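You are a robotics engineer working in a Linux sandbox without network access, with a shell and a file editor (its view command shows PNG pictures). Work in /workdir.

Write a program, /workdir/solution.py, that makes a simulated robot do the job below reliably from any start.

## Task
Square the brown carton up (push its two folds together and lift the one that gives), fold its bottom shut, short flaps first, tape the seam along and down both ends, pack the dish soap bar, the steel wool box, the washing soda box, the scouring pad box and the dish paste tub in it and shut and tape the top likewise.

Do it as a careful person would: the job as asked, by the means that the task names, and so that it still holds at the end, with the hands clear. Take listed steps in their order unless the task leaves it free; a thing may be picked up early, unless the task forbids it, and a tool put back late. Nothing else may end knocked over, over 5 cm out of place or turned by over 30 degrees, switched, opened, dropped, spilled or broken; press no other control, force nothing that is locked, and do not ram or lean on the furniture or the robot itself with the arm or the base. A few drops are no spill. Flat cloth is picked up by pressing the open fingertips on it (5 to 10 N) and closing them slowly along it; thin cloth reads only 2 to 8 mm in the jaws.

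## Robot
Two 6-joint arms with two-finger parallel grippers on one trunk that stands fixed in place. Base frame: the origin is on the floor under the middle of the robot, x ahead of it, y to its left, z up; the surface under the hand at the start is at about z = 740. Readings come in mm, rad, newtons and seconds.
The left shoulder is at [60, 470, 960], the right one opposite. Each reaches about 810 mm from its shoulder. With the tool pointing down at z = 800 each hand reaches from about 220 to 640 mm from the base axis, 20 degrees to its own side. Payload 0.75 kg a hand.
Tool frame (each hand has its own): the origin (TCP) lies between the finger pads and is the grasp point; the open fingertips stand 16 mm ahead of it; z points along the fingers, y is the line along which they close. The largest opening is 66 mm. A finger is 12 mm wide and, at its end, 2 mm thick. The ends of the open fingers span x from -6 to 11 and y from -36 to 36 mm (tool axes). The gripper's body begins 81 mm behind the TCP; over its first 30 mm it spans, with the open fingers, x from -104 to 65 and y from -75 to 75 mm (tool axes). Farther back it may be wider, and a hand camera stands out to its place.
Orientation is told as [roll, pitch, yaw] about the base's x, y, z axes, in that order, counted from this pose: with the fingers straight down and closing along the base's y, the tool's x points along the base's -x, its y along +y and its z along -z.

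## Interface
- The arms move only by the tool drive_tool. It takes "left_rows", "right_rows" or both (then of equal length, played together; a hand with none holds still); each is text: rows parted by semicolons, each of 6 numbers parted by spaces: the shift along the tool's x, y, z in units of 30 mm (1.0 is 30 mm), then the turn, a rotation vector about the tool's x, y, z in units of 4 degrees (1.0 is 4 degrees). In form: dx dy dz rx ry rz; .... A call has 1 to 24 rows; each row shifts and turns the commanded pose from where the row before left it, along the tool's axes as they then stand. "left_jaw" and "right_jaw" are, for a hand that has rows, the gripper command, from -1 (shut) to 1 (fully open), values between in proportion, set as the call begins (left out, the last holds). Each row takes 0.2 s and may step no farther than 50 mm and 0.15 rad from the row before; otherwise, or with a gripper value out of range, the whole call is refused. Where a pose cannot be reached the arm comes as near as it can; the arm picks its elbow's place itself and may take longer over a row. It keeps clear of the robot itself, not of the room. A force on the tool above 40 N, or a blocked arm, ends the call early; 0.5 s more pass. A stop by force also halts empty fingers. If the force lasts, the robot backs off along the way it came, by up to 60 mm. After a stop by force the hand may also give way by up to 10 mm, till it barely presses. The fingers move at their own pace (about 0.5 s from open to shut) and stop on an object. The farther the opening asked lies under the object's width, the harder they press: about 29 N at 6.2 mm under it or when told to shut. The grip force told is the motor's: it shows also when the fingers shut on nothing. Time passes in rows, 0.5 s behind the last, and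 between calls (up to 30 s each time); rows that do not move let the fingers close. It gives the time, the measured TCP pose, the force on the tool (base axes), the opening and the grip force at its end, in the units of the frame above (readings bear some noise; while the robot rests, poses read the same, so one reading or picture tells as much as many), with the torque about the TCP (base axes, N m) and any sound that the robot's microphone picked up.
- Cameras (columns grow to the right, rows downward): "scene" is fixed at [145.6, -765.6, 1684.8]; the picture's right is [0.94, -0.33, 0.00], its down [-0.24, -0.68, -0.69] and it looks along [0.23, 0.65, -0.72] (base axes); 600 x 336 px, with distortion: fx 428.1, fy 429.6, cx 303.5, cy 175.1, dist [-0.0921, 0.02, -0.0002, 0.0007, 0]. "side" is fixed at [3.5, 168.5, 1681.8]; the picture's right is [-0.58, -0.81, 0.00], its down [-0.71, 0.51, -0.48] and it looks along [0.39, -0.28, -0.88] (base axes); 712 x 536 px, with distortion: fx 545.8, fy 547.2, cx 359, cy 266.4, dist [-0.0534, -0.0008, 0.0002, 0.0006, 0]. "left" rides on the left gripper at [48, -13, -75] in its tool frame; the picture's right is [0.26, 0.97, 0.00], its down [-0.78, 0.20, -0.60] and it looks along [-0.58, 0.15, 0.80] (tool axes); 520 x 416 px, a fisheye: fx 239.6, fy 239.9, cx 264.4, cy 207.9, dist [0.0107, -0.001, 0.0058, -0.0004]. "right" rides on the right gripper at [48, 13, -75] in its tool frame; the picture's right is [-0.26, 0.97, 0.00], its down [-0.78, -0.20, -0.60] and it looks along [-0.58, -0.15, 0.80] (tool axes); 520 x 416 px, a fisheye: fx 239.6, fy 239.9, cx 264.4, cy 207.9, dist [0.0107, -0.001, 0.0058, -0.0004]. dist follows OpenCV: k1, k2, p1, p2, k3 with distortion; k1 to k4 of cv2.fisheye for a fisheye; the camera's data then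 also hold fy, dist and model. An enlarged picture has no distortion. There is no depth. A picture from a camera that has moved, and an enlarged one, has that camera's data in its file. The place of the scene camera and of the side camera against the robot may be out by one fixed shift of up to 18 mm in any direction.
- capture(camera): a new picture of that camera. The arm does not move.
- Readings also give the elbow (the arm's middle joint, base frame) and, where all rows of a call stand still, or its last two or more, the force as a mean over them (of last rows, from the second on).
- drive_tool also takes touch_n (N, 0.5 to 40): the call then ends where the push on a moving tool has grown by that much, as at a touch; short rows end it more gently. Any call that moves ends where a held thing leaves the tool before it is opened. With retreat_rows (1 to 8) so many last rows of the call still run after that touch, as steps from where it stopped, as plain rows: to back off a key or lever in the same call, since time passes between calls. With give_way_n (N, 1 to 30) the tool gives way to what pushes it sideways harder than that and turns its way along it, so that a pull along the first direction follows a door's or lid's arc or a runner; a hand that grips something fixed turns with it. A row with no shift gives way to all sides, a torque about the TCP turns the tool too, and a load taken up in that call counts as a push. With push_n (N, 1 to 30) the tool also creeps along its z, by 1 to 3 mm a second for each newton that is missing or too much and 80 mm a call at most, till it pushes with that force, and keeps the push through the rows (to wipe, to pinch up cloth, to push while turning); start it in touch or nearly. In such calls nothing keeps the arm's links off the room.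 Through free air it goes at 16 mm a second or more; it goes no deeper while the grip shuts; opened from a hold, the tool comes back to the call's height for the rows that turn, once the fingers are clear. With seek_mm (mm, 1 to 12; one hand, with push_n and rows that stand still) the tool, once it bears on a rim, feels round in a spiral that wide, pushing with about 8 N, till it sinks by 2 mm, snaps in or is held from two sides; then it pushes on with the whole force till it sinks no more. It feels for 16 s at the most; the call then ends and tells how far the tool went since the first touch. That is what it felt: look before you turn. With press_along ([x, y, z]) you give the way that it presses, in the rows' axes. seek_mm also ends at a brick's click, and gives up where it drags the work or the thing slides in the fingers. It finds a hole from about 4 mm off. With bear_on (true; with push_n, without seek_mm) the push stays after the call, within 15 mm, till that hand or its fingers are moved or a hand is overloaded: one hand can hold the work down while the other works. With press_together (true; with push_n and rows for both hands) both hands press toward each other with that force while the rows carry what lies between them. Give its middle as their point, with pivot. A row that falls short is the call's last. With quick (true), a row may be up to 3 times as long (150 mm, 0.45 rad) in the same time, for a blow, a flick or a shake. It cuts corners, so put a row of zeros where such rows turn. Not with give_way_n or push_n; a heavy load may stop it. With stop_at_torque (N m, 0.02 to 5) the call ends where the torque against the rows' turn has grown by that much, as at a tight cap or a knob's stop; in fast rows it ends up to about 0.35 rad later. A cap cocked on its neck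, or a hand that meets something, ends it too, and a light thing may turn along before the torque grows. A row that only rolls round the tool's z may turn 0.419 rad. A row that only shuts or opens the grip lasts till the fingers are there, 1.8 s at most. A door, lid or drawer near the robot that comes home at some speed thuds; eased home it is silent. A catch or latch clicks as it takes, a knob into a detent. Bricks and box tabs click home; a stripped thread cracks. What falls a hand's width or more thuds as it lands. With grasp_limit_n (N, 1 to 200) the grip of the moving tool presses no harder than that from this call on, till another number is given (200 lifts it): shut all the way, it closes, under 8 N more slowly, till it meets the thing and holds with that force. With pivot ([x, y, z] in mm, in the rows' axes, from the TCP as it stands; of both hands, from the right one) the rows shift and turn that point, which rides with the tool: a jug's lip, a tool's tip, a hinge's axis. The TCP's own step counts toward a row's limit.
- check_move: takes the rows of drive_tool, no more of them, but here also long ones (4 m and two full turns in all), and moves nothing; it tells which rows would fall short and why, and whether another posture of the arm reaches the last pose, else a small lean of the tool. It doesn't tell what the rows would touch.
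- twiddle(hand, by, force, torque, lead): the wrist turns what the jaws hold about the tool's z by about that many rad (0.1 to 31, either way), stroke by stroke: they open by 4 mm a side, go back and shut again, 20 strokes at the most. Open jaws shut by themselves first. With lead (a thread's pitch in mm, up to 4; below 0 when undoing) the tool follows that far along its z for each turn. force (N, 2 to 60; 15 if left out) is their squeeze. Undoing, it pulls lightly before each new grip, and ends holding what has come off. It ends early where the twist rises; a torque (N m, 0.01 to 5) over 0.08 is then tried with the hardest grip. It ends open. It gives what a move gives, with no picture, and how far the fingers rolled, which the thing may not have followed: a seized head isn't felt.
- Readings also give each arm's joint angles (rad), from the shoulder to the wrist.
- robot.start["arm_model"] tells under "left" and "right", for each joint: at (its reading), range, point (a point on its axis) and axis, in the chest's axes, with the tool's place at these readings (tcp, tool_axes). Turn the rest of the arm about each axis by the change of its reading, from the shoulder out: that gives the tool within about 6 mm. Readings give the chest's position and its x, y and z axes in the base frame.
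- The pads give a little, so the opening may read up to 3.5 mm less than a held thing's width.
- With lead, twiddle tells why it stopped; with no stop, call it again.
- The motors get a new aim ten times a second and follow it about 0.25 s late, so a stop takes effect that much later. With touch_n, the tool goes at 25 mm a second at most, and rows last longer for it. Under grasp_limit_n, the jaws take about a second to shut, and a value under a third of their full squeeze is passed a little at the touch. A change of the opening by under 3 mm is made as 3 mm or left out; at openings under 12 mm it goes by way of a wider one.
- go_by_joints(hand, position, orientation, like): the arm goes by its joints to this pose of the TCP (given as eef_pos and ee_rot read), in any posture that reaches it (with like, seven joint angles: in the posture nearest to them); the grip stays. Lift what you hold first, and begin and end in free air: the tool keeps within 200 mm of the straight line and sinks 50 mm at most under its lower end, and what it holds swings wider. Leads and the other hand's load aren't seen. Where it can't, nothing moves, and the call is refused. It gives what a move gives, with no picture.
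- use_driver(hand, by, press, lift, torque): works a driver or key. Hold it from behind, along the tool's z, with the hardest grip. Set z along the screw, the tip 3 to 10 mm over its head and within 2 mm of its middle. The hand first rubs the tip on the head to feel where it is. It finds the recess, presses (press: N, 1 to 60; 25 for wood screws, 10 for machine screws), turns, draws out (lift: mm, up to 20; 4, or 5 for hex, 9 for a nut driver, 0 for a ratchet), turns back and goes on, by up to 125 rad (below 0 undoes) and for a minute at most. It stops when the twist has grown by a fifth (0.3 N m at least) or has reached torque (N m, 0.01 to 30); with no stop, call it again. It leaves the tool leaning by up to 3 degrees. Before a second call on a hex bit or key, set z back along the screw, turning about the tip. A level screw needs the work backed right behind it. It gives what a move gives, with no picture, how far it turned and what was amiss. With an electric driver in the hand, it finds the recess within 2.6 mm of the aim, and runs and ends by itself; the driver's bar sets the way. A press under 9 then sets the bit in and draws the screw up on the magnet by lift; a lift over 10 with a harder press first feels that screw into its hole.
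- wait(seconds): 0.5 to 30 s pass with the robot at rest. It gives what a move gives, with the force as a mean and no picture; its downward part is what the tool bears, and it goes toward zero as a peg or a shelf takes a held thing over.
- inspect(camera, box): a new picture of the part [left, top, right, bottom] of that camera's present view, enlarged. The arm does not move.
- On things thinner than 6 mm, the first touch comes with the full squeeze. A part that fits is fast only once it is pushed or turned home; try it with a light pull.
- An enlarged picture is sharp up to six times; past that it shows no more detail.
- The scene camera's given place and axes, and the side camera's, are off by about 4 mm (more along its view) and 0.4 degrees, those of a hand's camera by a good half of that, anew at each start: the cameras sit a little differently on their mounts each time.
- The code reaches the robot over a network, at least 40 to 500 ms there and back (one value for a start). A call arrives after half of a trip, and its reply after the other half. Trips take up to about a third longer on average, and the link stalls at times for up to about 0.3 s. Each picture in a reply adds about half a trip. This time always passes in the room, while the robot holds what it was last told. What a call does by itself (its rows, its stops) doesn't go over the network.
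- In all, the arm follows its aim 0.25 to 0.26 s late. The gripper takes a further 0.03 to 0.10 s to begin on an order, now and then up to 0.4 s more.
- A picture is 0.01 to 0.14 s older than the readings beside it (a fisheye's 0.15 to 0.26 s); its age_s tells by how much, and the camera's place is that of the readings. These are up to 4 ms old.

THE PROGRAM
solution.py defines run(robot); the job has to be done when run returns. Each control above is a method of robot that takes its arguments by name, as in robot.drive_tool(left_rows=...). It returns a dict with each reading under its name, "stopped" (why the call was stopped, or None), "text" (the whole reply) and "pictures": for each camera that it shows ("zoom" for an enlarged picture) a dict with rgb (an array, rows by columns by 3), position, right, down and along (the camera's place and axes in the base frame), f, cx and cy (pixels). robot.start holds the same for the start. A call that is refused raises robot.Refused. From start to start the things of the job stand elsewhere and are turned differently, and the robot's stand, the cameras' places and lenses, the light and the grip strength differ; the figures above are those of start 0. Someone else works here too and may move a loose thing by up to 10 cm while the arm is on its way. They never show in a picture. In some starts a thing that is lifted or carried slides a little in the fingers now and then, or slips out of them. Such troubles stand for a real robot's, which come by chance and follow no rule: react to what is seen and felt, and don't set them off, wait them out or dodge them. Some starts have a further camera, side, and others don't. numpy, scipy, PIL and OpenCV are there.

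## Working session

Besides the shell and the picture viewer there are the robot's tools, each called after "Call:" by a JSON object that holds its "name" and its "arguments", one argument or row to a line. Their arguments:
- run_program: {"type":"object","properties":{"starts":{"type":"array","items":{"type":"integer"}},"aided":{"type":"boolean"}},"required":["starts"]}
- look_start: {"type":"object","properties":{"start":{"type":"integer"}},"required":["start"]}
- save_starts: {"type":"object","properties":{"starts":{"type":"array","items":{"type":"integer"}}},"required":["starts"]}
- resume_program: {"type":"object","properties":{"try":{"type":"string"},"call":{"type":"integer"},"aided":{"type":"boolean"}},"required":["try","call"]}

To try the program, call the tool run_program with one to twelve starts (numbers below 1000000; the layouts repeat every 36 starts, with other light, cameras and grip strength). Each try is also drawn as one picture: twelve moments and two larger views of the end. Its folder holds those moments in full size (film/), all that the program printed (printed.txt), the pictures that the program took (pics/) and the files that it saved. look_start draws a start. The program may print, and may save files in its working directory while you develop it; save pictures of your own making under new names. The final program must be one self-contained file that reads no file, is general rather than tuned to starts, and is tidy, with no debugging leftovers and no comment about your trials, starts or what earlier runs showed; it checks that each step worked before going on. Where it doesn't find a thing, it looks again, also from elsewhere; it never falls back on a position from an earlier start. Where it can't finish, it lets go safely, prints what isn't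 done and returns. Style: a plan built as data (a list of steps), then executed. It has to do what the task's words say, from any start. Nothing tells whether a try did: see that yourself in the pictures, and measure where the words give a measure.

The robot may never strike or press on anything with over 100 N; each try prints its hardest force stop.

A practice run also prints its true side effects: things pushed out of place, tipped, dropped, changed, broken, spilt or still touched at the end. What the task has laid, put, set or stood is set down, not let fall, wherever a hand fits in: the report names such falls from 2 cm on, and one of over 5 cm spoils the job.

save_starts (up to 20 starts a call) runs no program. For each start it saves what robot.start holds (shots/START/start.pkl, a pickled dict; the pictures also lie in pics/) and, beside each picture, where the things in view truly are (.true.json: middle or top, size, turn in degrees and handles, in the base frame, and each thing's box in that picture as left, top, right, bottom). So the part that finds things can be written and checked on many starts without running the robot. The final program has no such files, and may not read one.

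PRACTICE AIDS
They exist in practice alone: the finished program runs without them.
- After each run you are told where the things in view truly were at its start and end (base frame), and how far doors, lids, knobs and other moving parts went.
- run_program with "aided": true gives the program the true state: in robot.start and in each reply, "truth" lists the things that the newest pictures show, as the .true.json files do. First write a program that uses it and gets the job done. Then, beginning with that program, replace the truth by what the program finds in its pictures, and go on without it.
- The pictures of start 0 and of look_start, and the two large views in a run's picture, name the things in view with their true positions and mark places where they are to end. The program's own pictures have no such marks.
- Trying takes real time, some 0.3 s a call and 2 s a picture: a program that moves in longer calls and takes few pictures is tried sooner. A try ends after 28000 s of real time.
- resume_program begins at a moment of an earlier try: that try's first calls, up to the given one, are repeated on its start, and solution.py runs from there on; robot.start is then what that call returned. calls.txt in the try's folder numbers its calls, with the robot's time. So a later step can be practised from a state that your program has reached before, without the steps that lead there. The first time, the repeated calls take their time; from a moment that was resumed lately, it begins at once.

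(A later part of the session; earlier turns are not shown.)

```bash
cd /workdir && ls && wc -l src/* && cat src/z_plan.py && cat build.py && cat devtail.py
```

```text
__pycache__
ba.py
ba17.pkl
ba2.py
ba20.pkl
build.py
camerr.py
dev.py
devtail.py
dry.py
ed.py
edges.pkl
fr.py
fr2.py
gl.py
gunfit.py
kp.py
lay.py
layouts.pkl
ld.py
lib.py
mont.py
off.py
pics
ra.py
reach.py
runs
shots
solution.py
src
st.py
start0
sv.py
t1.py
t2.py
t3.py
t4.py
t5.py
tb.py
truth_eyes.py
v
vw.py
x.py
x1.py
x2.py
  118 src/a_geometry.py
   97 src/b_arms.py
  186 src/c_rig.py
  152 src/d_shapes.py
  164 src/e_views.py
   80 src/f_calibrate.py
  164 src/g_eyes.py
  365 src/m_job.py
  243 src/n_gun.py
   97 src/o_pack.py
   33 src/z_plan.py
 1699 total


# ---------------------------------------------------------------- the plan

PLAN = [
    ("look the table over", survey),
    ("line the flat carton up", line_up),
    ("draw the tape gun nearer", draw_gun_nearer),
    ("square the carton up", square_up),
    ("stand it bottom up", stand_bottom_up),
    ("fold the short bottom flaps", fold_short_flaps),
    ("lay the tape gun ready", make_gun_ready),
    ("fold the long bottom flaps", fold_long_flaps),
    ("take the tape gun", take_gun),
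    ("tape the bottom", tape_seam),
    ("lay the tape gun down", lay_gun_down),
    ("check the tape", check_tape),
    ("turn the carton over", turn_over),
    ("place it for packing", place_for_packing),
    ("pack the dish soap bar", pack, SOAP, 17, None, 1),
    ("pack the washing soda box", pack, SODA, -17, None, -1),
    ("pack the steel wool box", pack, WOOL, -10),
    ("pack the scouring pad box", pack, PADS, -17, WOOL, -1),
    ("pack the dish paste tub", pack, TUB, -5, WOOL),
    ("place the carton for closing", place_for_closing),
    ("fold the short top flaps", fold_short_flaps_on_goods),
    ("fold the long top flaps", fold_long_flaps),
    ("take the tape gun again", take_gun),
    ("tape the top", tape_seam),
    ("lay the tape gun down again", lay_gun_down),
    ("check the tape again", check_tape),
    ("put the tape gun back", put_gun_back),
]
import sys,glob,argparse
ap=argparse.ArgumentParser(); ap.add_argument('mode',nargs='?',default='dev'); ap.add_argument('-r'); ap.add_argument('-u',type=int,default=99); ap.add_argument('-f',type=int); ap.add_argument('-t',action='store_true'); ap.add_argument('-q',action='store_true'); ap.add_argument('-x'); ap.add_argument('-n',type=int,default=0); ap.add_argument('-c',default='side')
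a=ap.parse_args()
s=''.join(open(f).read() for f in sorted(glob.glob('/workdir/src/*.py')))
if a.mode=='dev':
    r=None
    if a.r: t,c=a.r.split(':'); r=glob.glob(f'/workdir/runs/{t}*/state_{c}.pkl')[0]
    s+=f'\nRESUME={r!r}; UNTIL={a.u}; FIRST={a.f}; TRUTH={a.t}; NOTES={not a.q}; NOTEFROM={a.n}; EXTRA={a.x!r}; DEVCAM={a.c!r}\n'+open('/workdir/devtail.py').read()
else:
    import re
    s=re.sub(r'\n *(self|job)\.note\(.*\)(?=\n)','',s); s=re.sub(r'\n    def note\(self.*\n        pass\n','',s)
open('/workdir/solution.py','w').write(s); compile(s,'solution.py','exec'); print(len(s.split('\n')),'lines')


# ================================================================ DEV TAIL
import pickle, json, glob, traceback
np.set_printoptions(precision=1, suppress=True, linewidth=200)
import sys; sys.path.insert(0, '/workdir')
import builtins
def print(*a, loud=False, **k):
    with open('log.txt', 'a') as f: builtins.print(*a, file=f, **k)
    if loud: builtins.print(*a, **k)
CAL20 = {'left': np.radians([-.9, .5, -.5, 2.2, -.3, -3.4]), 'right': np.radians([.3, .1, 0, -.5, -.3, .2])}
_call = Rig.call
def call(s, name, **k):
    try:
        r = _call(s, name, **k)
    except s.robot.Refused as e:
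        print('  REFUSED', name, e); raise
    s.n = getattr(s, 'n', 0) + 1
    if r.get('truth'): s.truth = r['truth']; TRUTHS.append((s.n, r['truth']))
    ex = [l for l in r['text'].split('\n') if not l.startswith(('t:', 'left_', 'right_', 'chest', 'left joints', 'right joints', 'truth', 'stops so far')) and 'of its own' not in l and l != 'taken' and l.strip()]
    if ex: print(f'  [{s.n}]', ' | '.join(ex)[:400])
    return r
Rig.call = call
_play = Rig.play
def play(s, rows, jaws, options):
    for h, rs in rows.items():
        a = s.arms[h]; Q = np.array([a.aim_q] + [r[1] for r in rs]); far = max(a.stretch(*r[0][:2]) for r in rs); room = min(a.room(q) for q in Q[1:]); m = abs(Q[1:, 4]).min(); dq = abs(np.diff(Q, axis=0)).max()
        near = min(np.hypot(*(r[0][0] - a.hand * r[0][1][:, 2] - a.shoulder)[:2]) for r in rs)
        if near < 200 or far > 585 or room < 0.03 or m < 0.15 or dq > 0.45: print(f'  IKWARN #{getattr(s,"n",0)+1} {h} near {near:.0f} far {far:.0f} room {room:.2f} q4 {m:.2f} dq {dq:.2f}', np.round(min(Q[1:], key=a.room), 2).tolist())
    return _play(s, rows, jaws, options)
Rig.play = play
def _proj(c, P):
    import lib; return lib.project(c, P)
def zoomat(rig, cam, P, size, name=None):
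    cam = cam if cam in rig.cams else 'scene'
    c = rig.cams[cam]; uv = _proj(c, np.array([P]))[0]; d = (np.array(P) - c['position']) @ c['along']; H, W = c['rgb'].shape[:2]
    w = min(W, max(size * c['f'] / d, W / 6)); h = w * H / W; x = np.clip(uv[0] - w / 2, 0, W - w); y = np.clip(uv[1] - h / 2, 0, H - h)
    r = rig.call('inspect', camera=cam, box=[int(v) for v in (x, y, x + w, y + h)]); cv2.imwrite(f'{rig.n:03d}_{name or cam}.png', r['pictures']['zoom']['rgb'][:, :, ::-1])
    return {t['name'].replace('brown carton ', ''): t for t in r.get('truth') or []}
def angles_of(T):
    nm = lambda n: ''.join({'left': 'L', 'right': 'R', 'front': 'F', 'back': 'K', 'top': 't', 'bottom': 'b', 'wall': 'w', 'flap': ''}[w] for w in n.split())
    return ' '.join(f"{nm(n)}={t['now']:.0f}" for n, t in sorted(T.items(), key=lambda x: x[0].split()[-2:][0] * ('flap' in x[0]) + x[0]) if 'now' in t and (abs(t['now']) > 2.5) and not ('wall' in n and (n != 'left wall' or 86 < t['now'] < 92)))
def true_box(T):
    c = lambda n: np.array(T[n]['centre']) if n in T else None
    F, K, L, R = c('brown carton'), c('back wall'), c('left wall'), c('right wall')
    if L is not None and R is not None: mid = (L + R) / 2
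    elif F is not None and K is not None: mid = (F + K) / 2
    else: return None
    yaw = T['brown carton']['yaw'] if 'brown carton' in T else bearing(L - R)
    return mid, (yaw - 45) % 180 + 45
def goods_of(T, b):
    out = []
    for g in GOODS:
        if g.name in T and b:
            t = T[g.name]; l = Spot(b[0], b[1]).local(np.array(t['centre']))
            if abs(l[0]) < 130 and abs(l[1]) < 100: out.append(f"{g.name.split()[1]}{np.int32(l.round())} y{wrap(t['yaw'] - b[1] - 90, 180):.0f} t{t.get('tilt')}")
    return out
def note(job, tag, size=560, at=None, cam=None):
    rig = job.rig
    if not NOTES or getattr(job, 'step', 99) < NOTEFROM: return
    T = zoomat(rig, cam or DEVCAM, job.box.at(0, 0, 850) if at is None else at, size, 'n_' + tag.replace(' ', '_')); b = true_box(T); tl = T.get('brown carton', {}).get('tilt')
    print(f'#{rig.n} {tag}:', *[f"{h[0]}{rig.tip(h)} d{rig.pose(h)[0]-rig.aim(h)[0]} F{rig.force(h).round()}" for h in HANDS if np.linalg.norm(rig.aim(h)[0] - PARKED[h][0]) > 1], angles_of(T), *([f'box{b[0]} {b[1]:.0f}' + (f' tilt{tl}' if tl not in (90, None) else '')] if b else []), *(goods_of(T, b) if 13 < getattr(job, 'step', 0) < 22 else []))
    if job.held and tag.startswith('roll '):
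        lane = job.lane(); L = lambda v: np.array([v @ lane.along, v @ lane.across, v[2]]); p, R = rig.pose('right'); o, A = job.held; u = R @ A[:, 0]
        print(f'      rigid{lane.local(p+R@(o+A@ROLLER))-job.hinge*Z} lean {np.degrees(np.arctan2(-u@lane.along,-u[2])):.0f} F{L(rig.force("right"))} M{L(np.array(rig.now["right_moment"]))*100} w{rig.opening("right")}')
    return T
Job.note = note
def eyenote(s, tag, views, *facts):
    print(f'   eyes #{s.rig.n} {tag}:', *[np.round(f, 2).tolist() for f in facts])
    if SAVE:
        for v in views:
            if not hasattr(v, 'saved'): v.saved = len(VIEWS); VIEWS.append(dict(hand=v.arm.name, angles=v.angles, pic=v.lens, table=v.table, errors=v.arm.errors))
        FINDS.append((tag, s.rig.n, [v.saved for v in views], facts)); pickle.dump(dict(views=VIEWS, finds=FINDS, truth=TRUTHS, start=s.rig.begin), open('seen.pkl', 'wb'))
Eyes.note = eyenote
VIEWS, FINDS, TRUTHS, SAVE = [], [], [], True
def dump(job, index):
    rig = job.rig
    pickle.dump(dict(index=index, job={k: v for k, v in job.__dict__.items() if k not in ('rig', 'eyes')}, rig={k: v for k, v in rig.__dict__.items() if k not in ('robot',)},
                     eyes={k: v for k, v in job.eyes.__dict__.items() if k != 'rig'}), open(f'state_{rig.n}.pkl', 'wb'))
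class _U(pickle.Unpickler):
    def find_class(s, m, n): return globals()[n] if n in globals() and isinstance(globals()[n], type) and not m.startswith('numpy') else super().find_class(m, n)
import types
_m = types.ModuleType('devsol'); sys.modules['devsol'] = _m
for _n, _c in list(globals().items()):
    if isinstance(_c, type) and _c.__module__ == Rig.__module__ and _c is not Rig: _c.__module__ = 'devsol'; setattr(_m, _n, _c)
def run(robot):
    first = 0
    if RESUME:
        st = _U(open(RESUME, 'rb')).load(); first = st['index']
        job = Job.__new__(Job); job.rig = Rig.__new__(Rig); job.eyes = Eyes.__new__(Eyes)
        job.__dict__.update(st['job']); job.rig.__dict__.update(st['rig']); job.eyes.__dict__.update(st['eyes']); job.rig.robot = robot; job.eyes.rig = job.rig
        job.goods = {next(g for g in GOODS if g.name == k.name): v for k, v in job.goods.items()}
        if 'left_eef_pos' in robot.start: job.rig.now = robot.start
    else:
        job = Job(robot); job.rig.n = 0; job.rig.cams = dict(robot.start['pictures']); job.rig.begin = {k: v for k, v in robot.start.items() if k != 'pictures'}
    if FIRST is not None: first = FIRST
    if EXTRA: return exec(open(EXTRA).read(), dict(globals(), job=job, rig=job.rig))
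    for index, (label, action, *arguments) in enumerate(PLAN):
        if index < first: continue
        if index > UNTIL: break
        job.step = index
        try:
            action(job, *arguments)
        except Trouble as e:
            print('TROUBLE in', index, label, ':', e, loud=True); break
        except Exception:
            print(traceback.format_exc(), loud=True); break
        dump(job, index + 1); print(f'== {index} {label} done at call {job.rig.n} t={job.rig.now["t"]:.0f}')
```

```bash
cd /workdir && cat src/a_geometry.py src/b_arms.py src/c_rig.py
```

```text
"""Square up a flat carton, tape its bottom, pack five things in it and tape its top."""
import cv2
import numpy as np

# ---------------------------------------------------------------- geometry

X, Y, Z = np.eye(3)
TABLE = 740.0
HANDS = ("left", "right")
SIDES = {"left": 1, "right": -1}


class Trouble(Exception):
    """A step cannot go on."""


def vec(*values):
    return np.array(values, float)


def unit(v):
    return np.asarray(v, float) / np.linalg.norm(v)


def capped(v, length):
    return v * min(1, length / (np.linalg.norm(v) + 1e-9))


def sin(degrees):
    return np.sin(np.radians(degrees))


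def cos(degrees):
    return np.cos(np.radians(degrees))


def wrap(degrees, period=360):
    return (degrees + period / 2) % period - period / 2


def heading(degrees):
    return vec(cos(degrees), sin(degrees), 0)


def bearing(v):
    return np.degrees(np.arctan2(v[1], v[0]))


def at_height(p, z):
    return vec(p[0], p[1], z)


def rot_exp(v):
    return cv2.Rodrigues(np.asarray(v, float))[0]


def rot_log(R):
    v = vec(R[2, 1] - R[1, 2], R[0, 2] - R[2, 0], R[1, 0] - R[0, 1]) / 2
    s, c = np.linalg.norm(v), (np.trace(R) - 1) / 2
    if s < 1e-6:
        return v if c > 0 else cv2.Rodrigues(R)[0].ravel()
    return v * np.arctan2(s, c) / s


def turn(axis, degrees):
    return rot_exp(unit(axis) * np.radians(degrees))


def about_y(a):
    c, s = np.cos(a), np.sin(a)
    return np.array([[c, 0, s], [0, 1, 0], [-s, 0, c]])


def about_z(a):
    c, s = np.cos(a), np.sin(a)
    return np.array([[c, -s, 0], [s, c, 0], [0, 0, 1]])


def tool_frame(fingers, closing):
    """The hand's axes, given the way its fingers point and the line along which they close."""
    z = unit(fingers)
    y = unit(closing - z * (closing @ z))
    return np.c_[np.cross(y, z), y, z]


def pointing(azimuth, dip):
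    """An upright hand whose fingers point toward the azimuth, dipped below the level."""
    return tool_frame(heading(azimuth) * cos(dip) - Z * sin(dip), heading(azimuth + 90))


def on_edge(azimuth, dip, side=1):
    """The same hand rolled a quarter turn, so that the flat of a fingertip is what touches."""
    return pointing(azimuth, dip) @ about_z(side * np.pi / 2)


class Spot:
    """A place on the table with a heading; s runs along the heading and t to its left."""

    def __init__(self, centre, yaw):
        self.centre, self.yaw = at_height(centre, 0), yaw
        self.along, self.across = heading(yaw), heading(yaw + 90)

    def at(self, s, t, z):
        return self.centre + s * self.along + t * self.across + z * Z

    def place(self, points):
        return self.centre + points @ np.array([self.along, self.across, Z])

    def local(self, point):
        return (point - self.centre) @ np.c_[self.along, self.across, Z]

    def toward(self, other, share):
        return Spot(self.centre + share * (other.centre - self.centre), self.yaw + share * wrap(other.yaw - self.yaw))

    def near(self, other, mm, degrees):
        return np.linalg.norm(self.centre - other.centre) < mm and abs(wrap(self.yaw - other.yaw)) < degrees


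# ---------------------------------------------------------------- arms

TIP = vec(3, 0, 16)                                    # fingertips in the tool frame
JOINT_STIFFNESS = vec(150, 200, 350, 55, 150, 20)      # N m / rad
JOINT_LAG = vec(2.5, 8, 7, 1, 4, 2) / 1000             # rad lost to friction
SHOULDER_LIFT = vec(0, 1, 0, 0, 0, 0)                  # the joint that carries the arm's weight
NO_PUSH = np.zeros(6)
HAND_DOWN = np.diag([-1.0, 1, -1])
WRIST_BENT = vec(0, 0, 0, 0, 1, 0)                     # picks the usual one of the two wrist postures


class Arm:
    """Kinematics of one arm, and what it was last told."""

    def __init__(self, name, start):
        model = start["arm_model"][name]
        used = [0, 1, 3, 4, 5, 6]
        points = np.array(model["point"])[used]
        self.name = name
        self.shoulder = points[1] + start["chest position"]
        self.limits = np.array(model["range"])[used]
        self.upper = np.linalg.norm(points[2] - points[1])
        self.fore = np.linalg.norm(points[4] - points[2])
        self.hand = np.linalg.norm(np.array(model["tcp"]) - points[4])
        self.crank = np.arcsin(59.6 / self.upper)      # the upper arm is cranked forward
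        self.signs = vec(-1, 1, 1, -1, 1, -1) if name == "left" else np.ones(6)   # the left arm counts mirrored
        self.set_errors(np.zeros(17))
        self.trim = np.zeros(6)
        self.way = np.zeros(6)                         # the way each joint last moved
        self.push = NO_PUSH
        self.told = self.aim_q = None

    def set_errors(self, errors):
        """How the real arm departs from its drawing: in its joints, at its base and in its camera's seat."""
        self.errors, self.offset, self.base_shift, self.seat_shift = errors, errors[:6], errors[8:11], errors[14:]
        self.base_tilt, self.seat_turn = rot_exp([*errors[6:8], 0]), rot_exp(errors[11:14])

    def true_pose(self, q):
        """Where the tool truly is at these motor angles."""
        p, R = self.forward(q + self.offset)
        return self.shoulder + self.base_shift + self.base_tilt @ (p - self.shoulder), self.base_tilt @ R

    def true_angles(self, p, R, near=WRIST_BENT):
        """The motor angles that truly bring the tool to the pose."""
        p = self.shoulder + (p - self.shoulder - self.base_shift) @ self.base_tilt
        return self.inverse(p, self.base_tilt.T @ R, near) - self.offset

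    def chain(self, q):
        base = about_z(q[0])
        upper = base @ about_y(q[1] + self.crank)
        fore = base @ about_y(q[1] + q[2])
        rolled = fore @ about_z(q[3])
        R = rolled @ about_y(q[4]) @ about_z(q[5])
        elbow = self.shoulder + self.upper * upper[:, 2]
        wrist = elbow + self.fore * fore[:, 2]
        points = [self.shoulder, self.shoulder, elbow, wrist, wrist, wrist]
        axes = [Z, base[:, 1], base[:, 1], fore[:, 2], rolled[:, 1], R[:, 2]]
        return wrist + self.hand * R[:, 2], R, np.array(points), np.array(axes)

    def forward(self, q):
        return self.chain(q)[:2]

    def stretch(self, p, R):
        return np.linalg.norm(p - self.hand * R[:, 2] - self.shoulder)

    def solutions(self, p, R):
        """Both wrist postures that give the pose, whether or not the joints allow them."""
        w = p - self.hand * R[:, 2] - self.shoulder
        span = min(np.linalg.norm(w), self.upper + self.fore - 1e-6)
        bend = np.arccos((span ** 2 - self.upper ** 2 - self.fore ** 2) / (2 * self.upper * self.fore))
        lead = np.arctan2(self.fore * np.sin(bend), self.upper + self.fore * np.cos(bend))
        q0 = np.arctan2(w[1], w[0])
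        q1 = np.arctan2(np.hypot(w[0], w[1]), w[2]) - lead - self.crank
        q2 = bend + self.crank
        M = (about_z(q0) @ about_y(q1 + q2)).T @ R
        pitch = np.arccos(np.clip(M[2, 2], -1, 1))
        return [vec(q0, q1, q2, np.arctan2(s * M[1, 2], s * M[0, 2]), s * pitch,
                    np.arctan2(s * M[2, 1], -s * M[2, 0])) for s in (1, -1)]

    def inverse(self, p, R, near):
        return min(self.solutions(p, R), key=lambda q: abs(q[3] - near[3]) + 3 * abs(q[4] - near[4]))

    def room(self, q):
        """How far (rad) the posture is from the nearest joint limit."""
        return min((q - self.limits[:, 0]).min(), (self.limits[:, 1] - q).min())

    def reaches(self, waypoint, stretch=572):
        p, R = waypoint[:2]
        return self.stretch(p, R) < stretch and self.room(self.true_angles(p, R)) > 0.015

    def command(self, q, way, push):
        """The pose to ask for so that the soft joints come to rest at q while the tool exerts push."""
        p, _, points, axes = self.chain(q)
        torque = np.cross(axes, p - points) @ push[:3] / 1000 + axes @ push[3:]
        load = SHOULDER_LIFT * 1.3e-3 * np.hypot(*(points[4] - self.shoulder)[:2]) / 62
        sag = 1.385 * load - SHOULDER_LIFT * 4.9e-3
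        return self.forward(q + (JOINT_LAG + load) * way - sag + self.trim + torque / JOINT_STIFFNESS)


def wrench(R, point, force):
    """Force and moment at the TCP when a point of the tool exerts the force."""
    return np.r_[force, np.cross(R @ point, force) / 1000]


def way(place, R, force=(0, 0, 0), point=TIP):
    """A waypoint that brings a point of the tool to the place, where it exerts the force."""
    return place - R @ point, R, wrench(R, point, force)


def shifted(waypoint, shift):
    return waypoint[0] + shift, waypoint[1], waypoint[2]


def looking(hand, target, azimuth, dip, distance, roll=0):
    """A waypoint at which the hand's camera sees the target past the open fingers."""
    toward = pointing(azimuth, dip)
    return way(target - distance * toward[:, 2], toward @ about_z(np.radians(roll)) @ about_y(np.radians(12)),
               point=vec(48, -13 * SIDES[hand], -75))


PARKED = {hand: looking(hand, vec(410, 30, 790), -70 * side, 46, 480) for hand, side in SIDES.items()}


class Rig:
    """Both arms, driven through waypoints in true coordinates."""

    def __init__(self, robot):
        self.robot, self.now = robot, robot.start
        self.arms = {hand: Arm(hand, robot.start) for hand in HANDS}
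        self.sounds = ""
        for hand in HANDS:
            self.take_over(hand)

    def call(self, name, **arguments):
        reply = getattr(self.robot, name)(**arguments)
        if "left_eef_pos" in reply:
            self.now = reply
        self.sounds += " ".join(line for line in reply["text"].split("\n") if "heard" in line)
        return reply

    def reading(self, hand):
        roll, pitch, yaw = self.now[hand + "_ee_rot"]
        R = about_z(yaw) @ about_y(pitch) @ rot_exp(X * roll) @ HAND_DOWN
        return vec(*self.now[hand + "_eef_pos"]), R

    def angles(self, hand):
        arm = self.arms[hand]
        return arm.inverse(*self.reading(hand), arm.signs * np.delete(self.now[hand + "_joint angles"], 2))

    def pose(self, hand):
        return self.arms[hand].true_pose(self.angles(hand))

    def tip(self, hand, point=TIP):
        p, R = self.pose(hand)
        return p + R @ point

    def force(self, hand):
        return vec(*self.now[hand + "_force"])

    def opening(self, hand):
        return self.now[hand + "_grip_width"]

    def aim(self, hand):
        arm = self.arms[hand]
        return (*arm.true_pose(arm.aim_q), arm.push)

    def lag(self, hand):
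        """How far the fingertips stand from where they were sent."""
        p, R, _ = self.aim(hand)
        return self.tip(hand) - p - R @ TIP

    def take_over(self, hand):
        """Go on from the measured pose, which is what the robot is holding."""
        arm = self.arms[hand]
        arm.told, arm.aim_q = self.reading(hand), self.angles(hand)
        arm.way, arm.push = np.zeros(6), NO_PUSH

    def leg(self, hand, start, q, goal):
        """The way between two waypoints, as a function of the share done: straight, or by the joints in a wide turn."""
        arm = self.arms[hand]
        spin = rot_log(start[1].T @ goal[1])
        change = arm.true_angles(*goal[:2]) - q

        def at(share):
            p, R = start[0] + (goal[0] - start[0]) * share, start[1] @ rot_exp(spin * share)
            if np.linalg.norm(spin) > 0.7 and 0 < share < 1:
                swung, R = arm.true_pose(q + change * share)
                p = at_height(swung, max(swung[2], p[2]))
            return p, R, start[2] + (goal[2] - start[2]) * share
        return at

    def move(self, left=(), right=(), step=30, spin=7, hold=0, jaws=None, **options):
        """Run the hands through their waypoints together. Tells whether they went all the way."""
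        routes = {hand: route for hand, route in zip(HANDS, (left, right)) if len(route)}
        rows = {hand: [(self.aim(hand), self.arms[hand].aim_q, self.arms[hand].way)] for hand in routes}
        for index in range(max(map(len, routes.values()))):
            count, legs = 1, {}
            for hand, route in routes.items():
                goal, (start, q, _) = route[min(index, len(route) - 1)], rows[hand][-1]
                legs[hand] = self.leg(hand, start, q, goal)
                marks = [legs[hand](share) for share in np.linspace(0, 1, 7)]
                for a, b in zip(marks, marks[1:]):
                    needs = (np.linalg.norm(b[0] - a[0]) / step, np.degrees(np.linalg.norm(rot_log(a[1].T @ b[1]))) / spin,
                             np.linalg.norm(b[2][:3] - a[2][:3]) / 4)
                    count = max(count, int(np.ceil(6 * max(needs) - 1e-6)))
            for hand in routes:
                for k in range(1, count + 1):
                    waypoint, (_, before, trend) = legs[hand](k / count), rows[hand][-1]
                    q = self.arms[hand].true_angles(*waypoint[:2], before)
                    rows[hand].append((waypoint, q, np.clip(trend + (q - before) / 0.005, -1, 1)))
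        return self.play({hand: found[1:] + found[-1:] * hold for hand, found in rows.items()}, jaws or {}, options)

    def play(self, rows, jaws, options):
        total = len(next(iter(rows.values())))
        for part in np.array_split(np.arange(total), -(-total // 24)):
            arguments = dict(options)
            for hand in rows:
                arm, words = self.arms[hand], []
                for index in part:
                    (_, _, arm.push), arm.aim_q, arm.way = rows[hand][index]
                    (p, R), (goal_p, goal_R) = arm.told, arm.command(arm.aim_q, arm.way, arm.push)
                    shift, spin = capped(R.T @ (goal_p - p), 49), capped(rot_log(R.T @ goal_R), 0.148)
                    words.append(" ".join(f"{x:.5f}" for x in np.r_[shift / 30, np.degrees(spin) / 4]))
                    arm.told = p + R @ shift, R @ rot_exp(spin)
                arguments[hand + "_rows"] = ";".join(words)
                if hand in jaws:
                    arguments[hand + "_jaw"] = float(np.clip(jaws[hand] / 33 - 1, -1, 1))
            reply = self.call("drive_tool", **arguments)
            if reply["stopped"] or "out of reach" in reply["text"]:
                self.regain(rows, reply)
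                return False
        return True

    def regain(self, hands, reply):
        """After a call that ended early, make the robot hold a pose that is known."""
        if "now the measured one" in reply["text"]:
            for hand in HANDS:
                self.take_over(hand)
            return
        for hand in hands:
            self.take_over(hand)
            try:
                self.call("go_by_joints", hand=hand, position=list(self.now[hand + "_eef_pos"]),
                          orientation=list(self.now[hand + "_ee_rot"]), like=list(self.now[hand + "_joint angles"]))
            except self.robot.Refused:
                pass

    def go(self, hand, *route, jaw=None, **options):
        return self.move(**{hand: route}, jaws=None if jaw is None else {hand: jaw}, **options)

    def park(self, *hands):
        """Open the hands and bring them to where they are out of the way and see the work."""
        away = [hand for hand in hands or HANDS if np.linalg.norm(self.aim(hand)[0] - PARKED[hand][0]) > 1]
        if away:
            self.move(**{hand: [PARKED[hand]] for hand in away}, jaws=dict.fromkeys(away, 66), step=40, spin=8, hold=2)

    def both(self, *stages, **options):
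        """Run both hands through stages, each a function from a hand's side (1 left, -1 right) to its waypoint."""
        return self.move(**{hand: [stage(side) for stage in stages] for hand, side in SIDES.items()}, **options)

    def shift(self, hand, by, **options):
        return self.go(hand, shifted(self.aim(hand), by), **options)

    def grip(self, hand, width, **options):
        return self.go(hand, self.aim(hand), jaw=width, hold=2, **options)

    def settle(self, *hands, within=1.5):
        """Work off what friction and sag have left of the way, in free air."""
        for _ in range(3):
            rows = {}
            for hand in hands:
                arm = self.arms[hand]
                if np.linalg.norm(self.pose(hand)[0] - self.aim(hand)[0]) > within:
                    error = arm.aim_q - self.angles(hand)
                    large = abs(error) > 0.0015
                    arm.trim = np.clip(arm.trim + error * large * np.where(error * arm.way > 0, 1, 0.5), -0.04, 0.04)
                    rows[hand] = [(self.aim(hand), arm.aim_q, np.where(large, np.sign(error), arm.way))] * 2
            if not rows:
                return
            self.play(rows, {}, {})

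    def wait(self, seconds):
        self.call("wait", seconds=seconds)
```

```bash
cd /workdir && cat src/m_job.py
```

```text
# ---------------------------------------------------------------- the carton
# The carton is a Spot headed along its seam, toward its left end; its across points to the near side.

PLUS_EDGE, MINUS_EDGE = vec(9, 0, 16), vec(-3, 0, 16)  # the two corners of a fingertip
HOLD_DOWN = 14                                         # N; a fingertip that presses much harder digs into the board
TAPING_YAW = 137                                       # at this heading the right arm can follow the whole seam


class Job:
    """What is known about the table as the work goes on."""

    def __init__(self, robot):
        self.rig = Rig(robot)
        self.eyes = Eyes(self.rig)
        self.box = self.hinge = self.gun = self.gun_home = self.held = None
        self.flaps = UPRIGHT
        self.goods = {}

    def beside_goods(self, yaw, gap, nearest, x=None):
        """A place for the carton that leaves the gap to the goods on the table."""
        spot = Spot(vec(x or max(345, self.eyes.table_near + 92), nearest), yaw)
        corners = np.concatenate([np.zeros((0, 3))] + [corners_of(solids(good.shape(), at)) for good, at in self.goods.items()])
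        while (abs(spot.local(corners)[:, :2]) < vec(HALF_LENGTH, HALF_WIDTH) + gap).all(1).any():
            spot = Spot(spot.centre + 3 * Y, yaw)
        return spot

    def station(self, yaw):
        return Spot(self.beside_goods(TAPING_YAW, 18, 35).centre, yaw)

    def see_box(self, guess, flaps, hands=HANDS):
        self.box, self.flaps = self.eyes.standing(guess, self.hinge, flaps, hands)

    def lane(self):
        """The carton's seam, headed the way the tape is laid; its across points to the far side."""
        return Spot(self.box.centre, self.box.yaw - 180)

    def note(self, tag, **where):
        pass


def survey(job):
    job.box, job.gun = job.eyes.survey()
    job.gun_home = job.gun
    job.goods = job.eyes.goods(GOODS, solids(lying_carton(2), job.box) + solids(gun_bulk(), job.gun))
    job.rig.park()


def slide_box(job, goal, top, newtons):
    """Slide the carton to the goal under a fingertip of each hand."""
    rig, start = job.rig, job.box

    def press(share, lift, force=0):
        def stage(side):
            here, ahead = (start.toward(goal, part).at(side * 88, 0, top + lift) for part in (share, share + 0.1))
            drag = 0.35 * capped(ahead - here, 1) * (share > 0)
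            out = start.toward(goal, 0.5).at(side * 88, 0, 0) - at_height(rig.arms[HANDS[side < 0]].shoulder, 0)
            near = np.interp(np.linalg.norm(out), [380, 500], [1, 0])
            return way(here, pointing(side * (35 * near - 50), 60 + 22 * near), force * (drag - Z))
        return stage

    rig.both(press(0, 120), press(0, 25), jaws={"left": 0, "right": 0})
    rig.both(press(0, 2), press(0, -2, newtons), step=10, hold=1)
    rig.both(*[press(share, -2, newtons) for share in np.linspace(0.1, 1, 6)], step=10, hold=2)
    rig.both(press(1, 10), press(1, 60), step=20)


def line_up(job):
    """Bring the flat carton to where both hands can get at its folds."""
    goal = Spot(vec(408, job.eyes.table_left - 202), 90)
    for _ in range(4):
        if job.box.near(goal, 8, 3):
            return
        slide_box(job, goal, TABLE + 10, 8)
        job.box = job.eyes.flat_carton(goal)
    raise Trouble("the flat carton could not be lined up")


def leaning(flat, degrees):
    return tool_frame(flat.along * sin(degrees) - Z * cos(degrees), flat.across)


def at_left_fold(flat, s, lift=0, lean=22):
    return way(flat.at(s, 0, TABLE + 12 * sin(lean) - 3 + lift), leaning(flat, -lean), point=PLUS_EDGE)


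def at_right_fold(flat, s, lift=0):
    return way(flat.at(s, 0, TABLE + 12 * sin(26) - 3 + lift), leaning(flat, 26), point=MINUS_EDGE)


def left_fold(angle):
    """The carton is made to slide to the right as it opens, to leave the left hand room."""
    return 167 - 60 * np.clip((angle - 15) / 70, 0, 1)


def raised(flat, angle, down=0, squeeze=0):
    """Waypoints of both hands with the short walls at that angle."""
    foot = flat.at(left_fold(angle), 0, TABLE + 3.5)
    corner = foot - (200 + 142 * cos(angle)) * flat.along + 142 * sin(angle) * Z
    bite = np.interp(angle, [15, 45, 90], [12, 8, 5]) + squeeze
    return (at_left_fold(flat, left_fold(angle) - bite, 0, np.interp(angle, [35, 75], [22, 42])),
            way(corner + bite * unit(foot - corner) - down * Z, leaning(flat, np.interp(angle, [35, 90], [26, 35])), point=MINUS_EDGE))


def raise_walls(rig, flat, fold, squeeze):
    """Push the two folds together and lift the right one till the walls stand square. Tells whether they do."""
    def follow(angles):
        rig.move(*zip(*[raised(flat, angle, np.interp(angle, [70, 88], [0, 18]), np.interp(angle, [20, 36], [squeeze, 0]))
                        for angle in angles if angle > fold]), step=8)

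    outside = raised(flat, fold, 0, -28) if fold > 12 else (at_left_fold(flat, 180), at_right_fold(flat, -178))
    above = [[shifted(waypoint, 160 * Z), shifted(waypoint, 60 * Z)] for waypoint in outside]
    rig.move(*above, jaws={"left": 50, "right": 50})
    rig.move(*zip(outside), step=10, hold=1)
    if fold <= 12:
        rig.move([at_left_fold(flat, 160 - squeeze), at_left_fold(flat, 156 - squeeze), at_left_fold(flat, 153 - squeeze)],
                 [at_right_fold(flat, squeeze - 163), at_right_fold(flat, squeeze - 159, 20), at_right_fold(flat, squeeze - 154, 32)],
                 step=4, hold=1)
        follow((20, 28, 36))
        if np.linalg.norm(rig.tip("left") - rig.tip("right")) > 338:
            rig.move([at_left_fold(flat, 163), outside[0], above[0][1]], [at_right_fold(flat, -163), outside[1], above[1][1]], step=10)
            return False
        fold = 36
    follow((20, 28, 36, 44, 52, 60, 68, 76, 82, 88))
    rig.go("right", raised(flat, 90, 30)[1], step=8)
    return rig.lag("right")[2] > 15


def bend_creases(rig, flat):
    """While the right hand holds the carton square, the left takes over and bends it past square, so that it stays."""
    def on_top(angle, down):
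        return way(flat.at(-47 - 140 * cos(angle), 0, TABLE + 7 + 140 * sin(angle) - down), leaning(flat, -28), point=MINUS_EDGE)

    foot, corner = rig.aim("left"), raised(flat, 94)[1]
    rig.go("left", shifted(foot, 40 * flat.along + 15 * Z), shifted(foot, 150 * flat.along + 100 * Z), step=15)
    rig.go("left", way(flat.at(240, 0, 960), leaning(flat, -28)), on_top(96, -60), on_top(96, -10))
    rig.go("left", on_top(96, 22), step=8)
    rig.go("right", shifted(corner, -12 * Z), shifted(corner, 25 * Z - 15 * flat.along), step=8)
    rig.go("right", shifted(corner, 110 * Z - 160 * flat.along))
    rig.go("left", *[on_top(*stage) for stage in ((100, 22), (110, 20), (116, 18), (124, 14), (132, 11), (138, 10))], step=6)
    rig.wait(12)
    rig.go("left", *[on_top(*stage) for stage in ((130, 4), (120, 2), (110, 0), (100, -4), (94, -10), (100, -30))], step=8)
    rig.go("left", on_top(120, -110))


def square_up(job):
    fold = 0
    for squeeze in (4, 8, 11, 6):
        if fold <= 12:
            line_up(job)
        flat = job.box if fold <= 12 else Spot(job.box.at(103 + 70 * cos(fold) - left_fold(fold), 0, 0), job.box.yaw)
        opened = raise_walls(job.rig, flat, fold, squeeze)
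        job.note("up")
        if opened:
            bend_creases(job.rig, flat)
        else:
            job.rig.move(*[[shifted(job.rig.aim(hand), 40 * side * flat.along + 60 * Z)] for hand, side in SIDES.items()], step=15)
        job.box, fold = job.eyes.tube(flat, (90, 65, 40, 2) if opened else (2, 20, 40))
        if fold > 80:
            return
    raise Trouble("the carton could not be squared up")


def stand_bottom_up(job):
    """Pinch the upper bottom flap of the lying tube, and swing it up till the tube stands."""
    rig, start, goal = job.rig, job.box, job.station(90)
    aside = np.clip(60 - start.centre[1], -40, 20)

    def pinching(share, lift=0, back=0):
        spot, rolled = start.toward(goal, share), 90 * share
        swung = turn(spot.along, rolled)
        middle = spot.at(0, 0, TABLE + HALF_WIDTH * cos(rolled) + HALF_HEIGHT * sin(rolled) + lift)
        dip = 20 * (1 - share)
        R = swung @ tool_frame(heading(spot.yaw - 118) * cos(dip) - Z * sin(dip), Z)
        return way(middle + swung @ (aside * spot.along + 96 * spot.across + 71.75 * Z) - back * R[:, 2], R)

    rig.go("left", shifted(pinching(0, 0, 50), 110 * Z), pinching(0, 0, 45), jaw=36)
    rig.settle("left")
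    rig.go("left", pinching(0), step=10)
    rig.settle("left")
    rig.grip("left", 0)
    job.note("pinched")
    rig.go("left", pinching(0, 18), *[pinching(share, 18) for share in np.linspace(0.1, 1, 10)], step=14, spin=5)
    rig.go("left", pinching(1, 4), pinching(1, -4), step=6, hold=1)
    rig.grip("left", 36)
    rig.go("left", pinching(1, 50, 15), step=15)
    job.hinge = ON_FLAPS
    job.see_box(goal, UPRIGHT)


def on_flap(hinge, out, R, angle, reach, bite=0, newtons=0):
    """A waypoint with the fingertips on the outside of a flap at that angle, that far from its hinge."""
    normal = out * cos(angle) + Z * sin(angle)
    return way(hinge + reach * (Z * cos(angle) - out * sin(angle)) + (3 - bite) * normal, R, -newtons * normal)


def on_short_flap(job, side, angle, bite=0, newtons=0, reach=36, t=0):
    out, lean = side * job.box.along, np.interp(angle, [60, 120], [25, 10])
    return on_flap(job.box.at(side * 101.75, t, job.hinge - BOARD), out,
                   tool_frame(-Z * cos(lean) - out * sin(lean), job.box.along), angle, reach, bite, newtons)


def push_short_flaps_level(job, t=0):
    def pushing(angle, bite=0, newtons=0, reach=36):
        return lambda side: on_short_flap(job, side, angle, bite, newtons, reach, t)

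    job.rig.both(pushing(0, -30, reach=110), pushing(0, -15), jaws={"left": 0, "right": 0})
    job.rig.settle(*HANDS)
    job.rig.both(pushing(0), pushing(15, 0, 3), *[pushing(angle, 0, 4) for angle in (30, 45, 60, 75, 90)], step=8, hold=1)


def fold_short_flaps(job):
    """Push both short flaps well past level, so that they spring back only to level."""
    def pushing(angle, bite=0, newtons=0):
        return lambda side: on_short_flap(job, side, angle, bite, newtons)

    push_short_flaps_level(job)
    job.rig.both(*[pushing(angle, 0, 4) for angle in (105, 120, 135)], pushing(140, 4, 10), step=8, hold=1)
    job.note("over")
    job.rig.wait(12)
    job.rig.both(*[pushing(angle, -4) for angle in (120, 100, 80)], pushing(70, -90), step=12)
    job.see_box(job.box, (0, 89, 0, 89))


def fold_short_flaps_on_goods(job):
    """Only the left flap has room to go past level; the right one is held down till the near long flap traps it."""
    rig, box = job.rig, job.box

    def near_flap(angle, bite=0, newtons=0, reach=54):
        return on_flap(box.at(60, 71.75, job.hinge), box.across, pointing(box.yaw - 180, 55), angle, reach, bite, newtons)

    push_short_flaps_level(job, -25)
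    rig.go("right", on_short_flap(job, -1, 102, 2, 18, t=-25), step=8, hold=1)
    rig.go("left", *[on_short_flap(job, 1, angle, 0, 4, t=-25) for angle in (105, 120, 135)],
           on_short_flap(job, 1, 142, 3, 8, t=-25), step=8, hold=1)
    job.note("over")
    rig.wait(12)
    rig.go("left", *[on_short_flap(job, 1, angle, -4, t=-25) for angle in (120, 100, 80)],
           on_short_flap(job, 1, 70, -100, t=-25), step=12)
    rig.go("left", near_flap(0, -30, reach=115), near_flap(0, -18))
    rig.settle("left")
    job.note("behind")
    rig.go("left", near_flap(0), *[near_flap(angle, 0, 6) for angle in (15, 30, 45, 60, 75, 88)], step=8, hold=1)
    job.note("trapped")
    rig.wait(6)
    rig.move([near_flap(60, -8), near_flap(45, -80)],
             [on_short_flap(job, -1, 80, -4, t=-25), on_short_flap(job, -1, 70, -100, t=-25)], step=15)
    job.see_box(box, (0, 88, 50, 88))


def take_far_flap(job, goal):
    """The left hand pinches the far long flap and takes the carton to the goal by it."""
    rig, start = job.rig, job.box

    def pinching(share, z):
        spot = start.toward(goal, share)
        return way(spot.at(30, -71.75, job.hinge + z), tool_frame(-0.45 * spot.along - Z, -spot.across))

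    rig.go("left", pinching(0, 95), jaw=36)
    rig.settle("left")
    rig.go("left", pinching(0, 40), step=15)
    rig.settle("left")
    rig.grip("left", 0)
    rig.go("left", *[pinching(share, 41) for share in np.linspace(0.1, 1, 10)], step=14, hold=1)
    rig.settle("left")
    job.box = goal
    job.note("turned")


def let_flap_go(job):
    p, R, _ = job.rig.aim("left")
    job.rig.go("left", (p, R, NO_PUSH), jaw=36, hold=2)
    job.rig.shift("left", -65 * R[:, 2])


def bring_box(job, goal):
    for _ in range(3):
        if job.box.near(goal, 14, 6):
            return
        take_far_flap(job, goal)
        let_flap_go(job)
        job.see_box(goal, job.flaps)
    raise Trouble("the carton could not be put in place")


def on_lid(job, s, t, lift, newtons=0, slant=72):
    lane = job.lane()
    return way(lane.at(s, t, job.hinge + lift), on_edge(lane.yaw - slant, 45, -1), -newtons * Z)


def hold_lid(job, slant):
    """The left hand, holding both long flaps down, swivels on its fingertip."""
    job.rig.go("left", on_lid(job, 55, -9, 2, HOLD_DOWN, slant), step=8, spin=4, hold=1)


def fold_long_flaps(job):
    """Turn the carton for taping and fold its long flaps. The left hand ends up holding both down."""
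    rig = job.rig

    def pushing(hand, angle, bite=0, newtons=0, reach=54):
        lane, side = job.lane(), SIDES[hand]
        R = on_lid(job, 0, 0, 0)[1] if hand == "left" else pointing(lane.yaw + 90, 45)
        return on_flap(lane.at(11 + 41 * side, side * 71.75, job.hinge), side * lane.across, R, angle, reach, bite, newtons)

    def fold(hand, start):
        rig.go(hand, pushing(hand, 0, -35, reach=110), pushing(hand, start, -15), jaw=0)
        rig.settle(hand)
        rig.go(hand, pushing(hand, start), *[pushing(hand, angle, 0, 7) for angle in np.arange(start + 12, 80, 13)],
               pushing(hand, 90, 0, HOLD_DOWN + 2), step=7, hold=1)
        job.note(hand + " folded")

    near = job.flaps[2]
    take_far_flap(job, job.station(TAPING_YAW))
    p, R, _ = rig.aim("left")
    rig.go("left", way(p + R @ TIP - 3 * Z, R, -10 * Z), hold=1)
    fold("right", max(0, near - 10))
    job.box = Spot(job.box.centre + job.box.across * (rig.lag("left") @ job.box.across), job.box.yaw)
    let_flap_go(job)
    job.see_box(job.box, (0, 90, 90, 90), ["left"])
    fold("left", 0)
    rig.go("left", on_lid(job, 53, 17, 7), on_lid(job, 55, -9, 9), on_lid(job, 55, -9, 2, HOLD_DOWN), step=8, hold=1)
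    rig.go("right", pushing("right", 90, -14), pushing("right", 60, -90), step=15)
    hold_lid(job, 45)
    job.note("held")
    job.see_box(job.box, SHUT, ["right"])
    if min(job.flaps[0], job.flaps[2]) < 72:
        raise Trouble("the long flaps did not go down")


def turn_over(job):
    """Squeeze the end walls between the fingertips, lift the carton and roll it half a turn."""
    rig = job.rig
    for _ in range(3):
        if job.box.near(job.station(90), 25, 12):
            break
        slide_box(job, job.station(90), ON_FLAPS + BOARD, 6)
        job.see_box(job.station(90), SHUT)
    start, goal = job.box, job.beside_goods(90, 18, 10)

    def squeezing(share, lift, gap=-2, newtons=10):
        spot = start.toward(goal, share)

        def stage(side):
            R = on_edge(spot.yaw, 30)
            if side > 0:
                R = pointing(spot.yaw - 180, 0) @ about_z(np.radians(90 + 180 * share))
            return way(spot.at(side * (HALF_LENGTH + gap), 0, 828 + lift), R, -side * newtons * spot.along)
        return stage

    rig.both(squeezing(0, 130, 40, 0), squeezing(0, 0, 15, 0), jaws={"left": 50, "right": 0})
    rig.settle(*HANDS)
    rig.both(squeezing(0, 0, 2, 0), squeezing(0, 0), step=5, hold=1)
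    job.note("squeezed")
    rig.both(squeezing(0, 40), step=10)
    job.note("lifted")
    rig.both(*[squeezing(share, 40) for share in np.linspace(0.1, 0.5, 5)], hold=1)
    job.note("half")
    rig.both(*[squeezing(share, 40) for share in np.linspace(0.6, 1, 5)], hold=3)
    job.note("rolled")
    rig.both(squeezing(1, 8), squeezing(1, -2), step=6, hold=1)
    job.note("set")
    rig.both(squeezing(1, 0, 10, 0), squeezing(1, 20, 40, 0), squeezing(1, 150, 60, 0), step=20)
    job.hinge = ON_BOTTOM
    job.see_box(goal, UPRIGHT)
```

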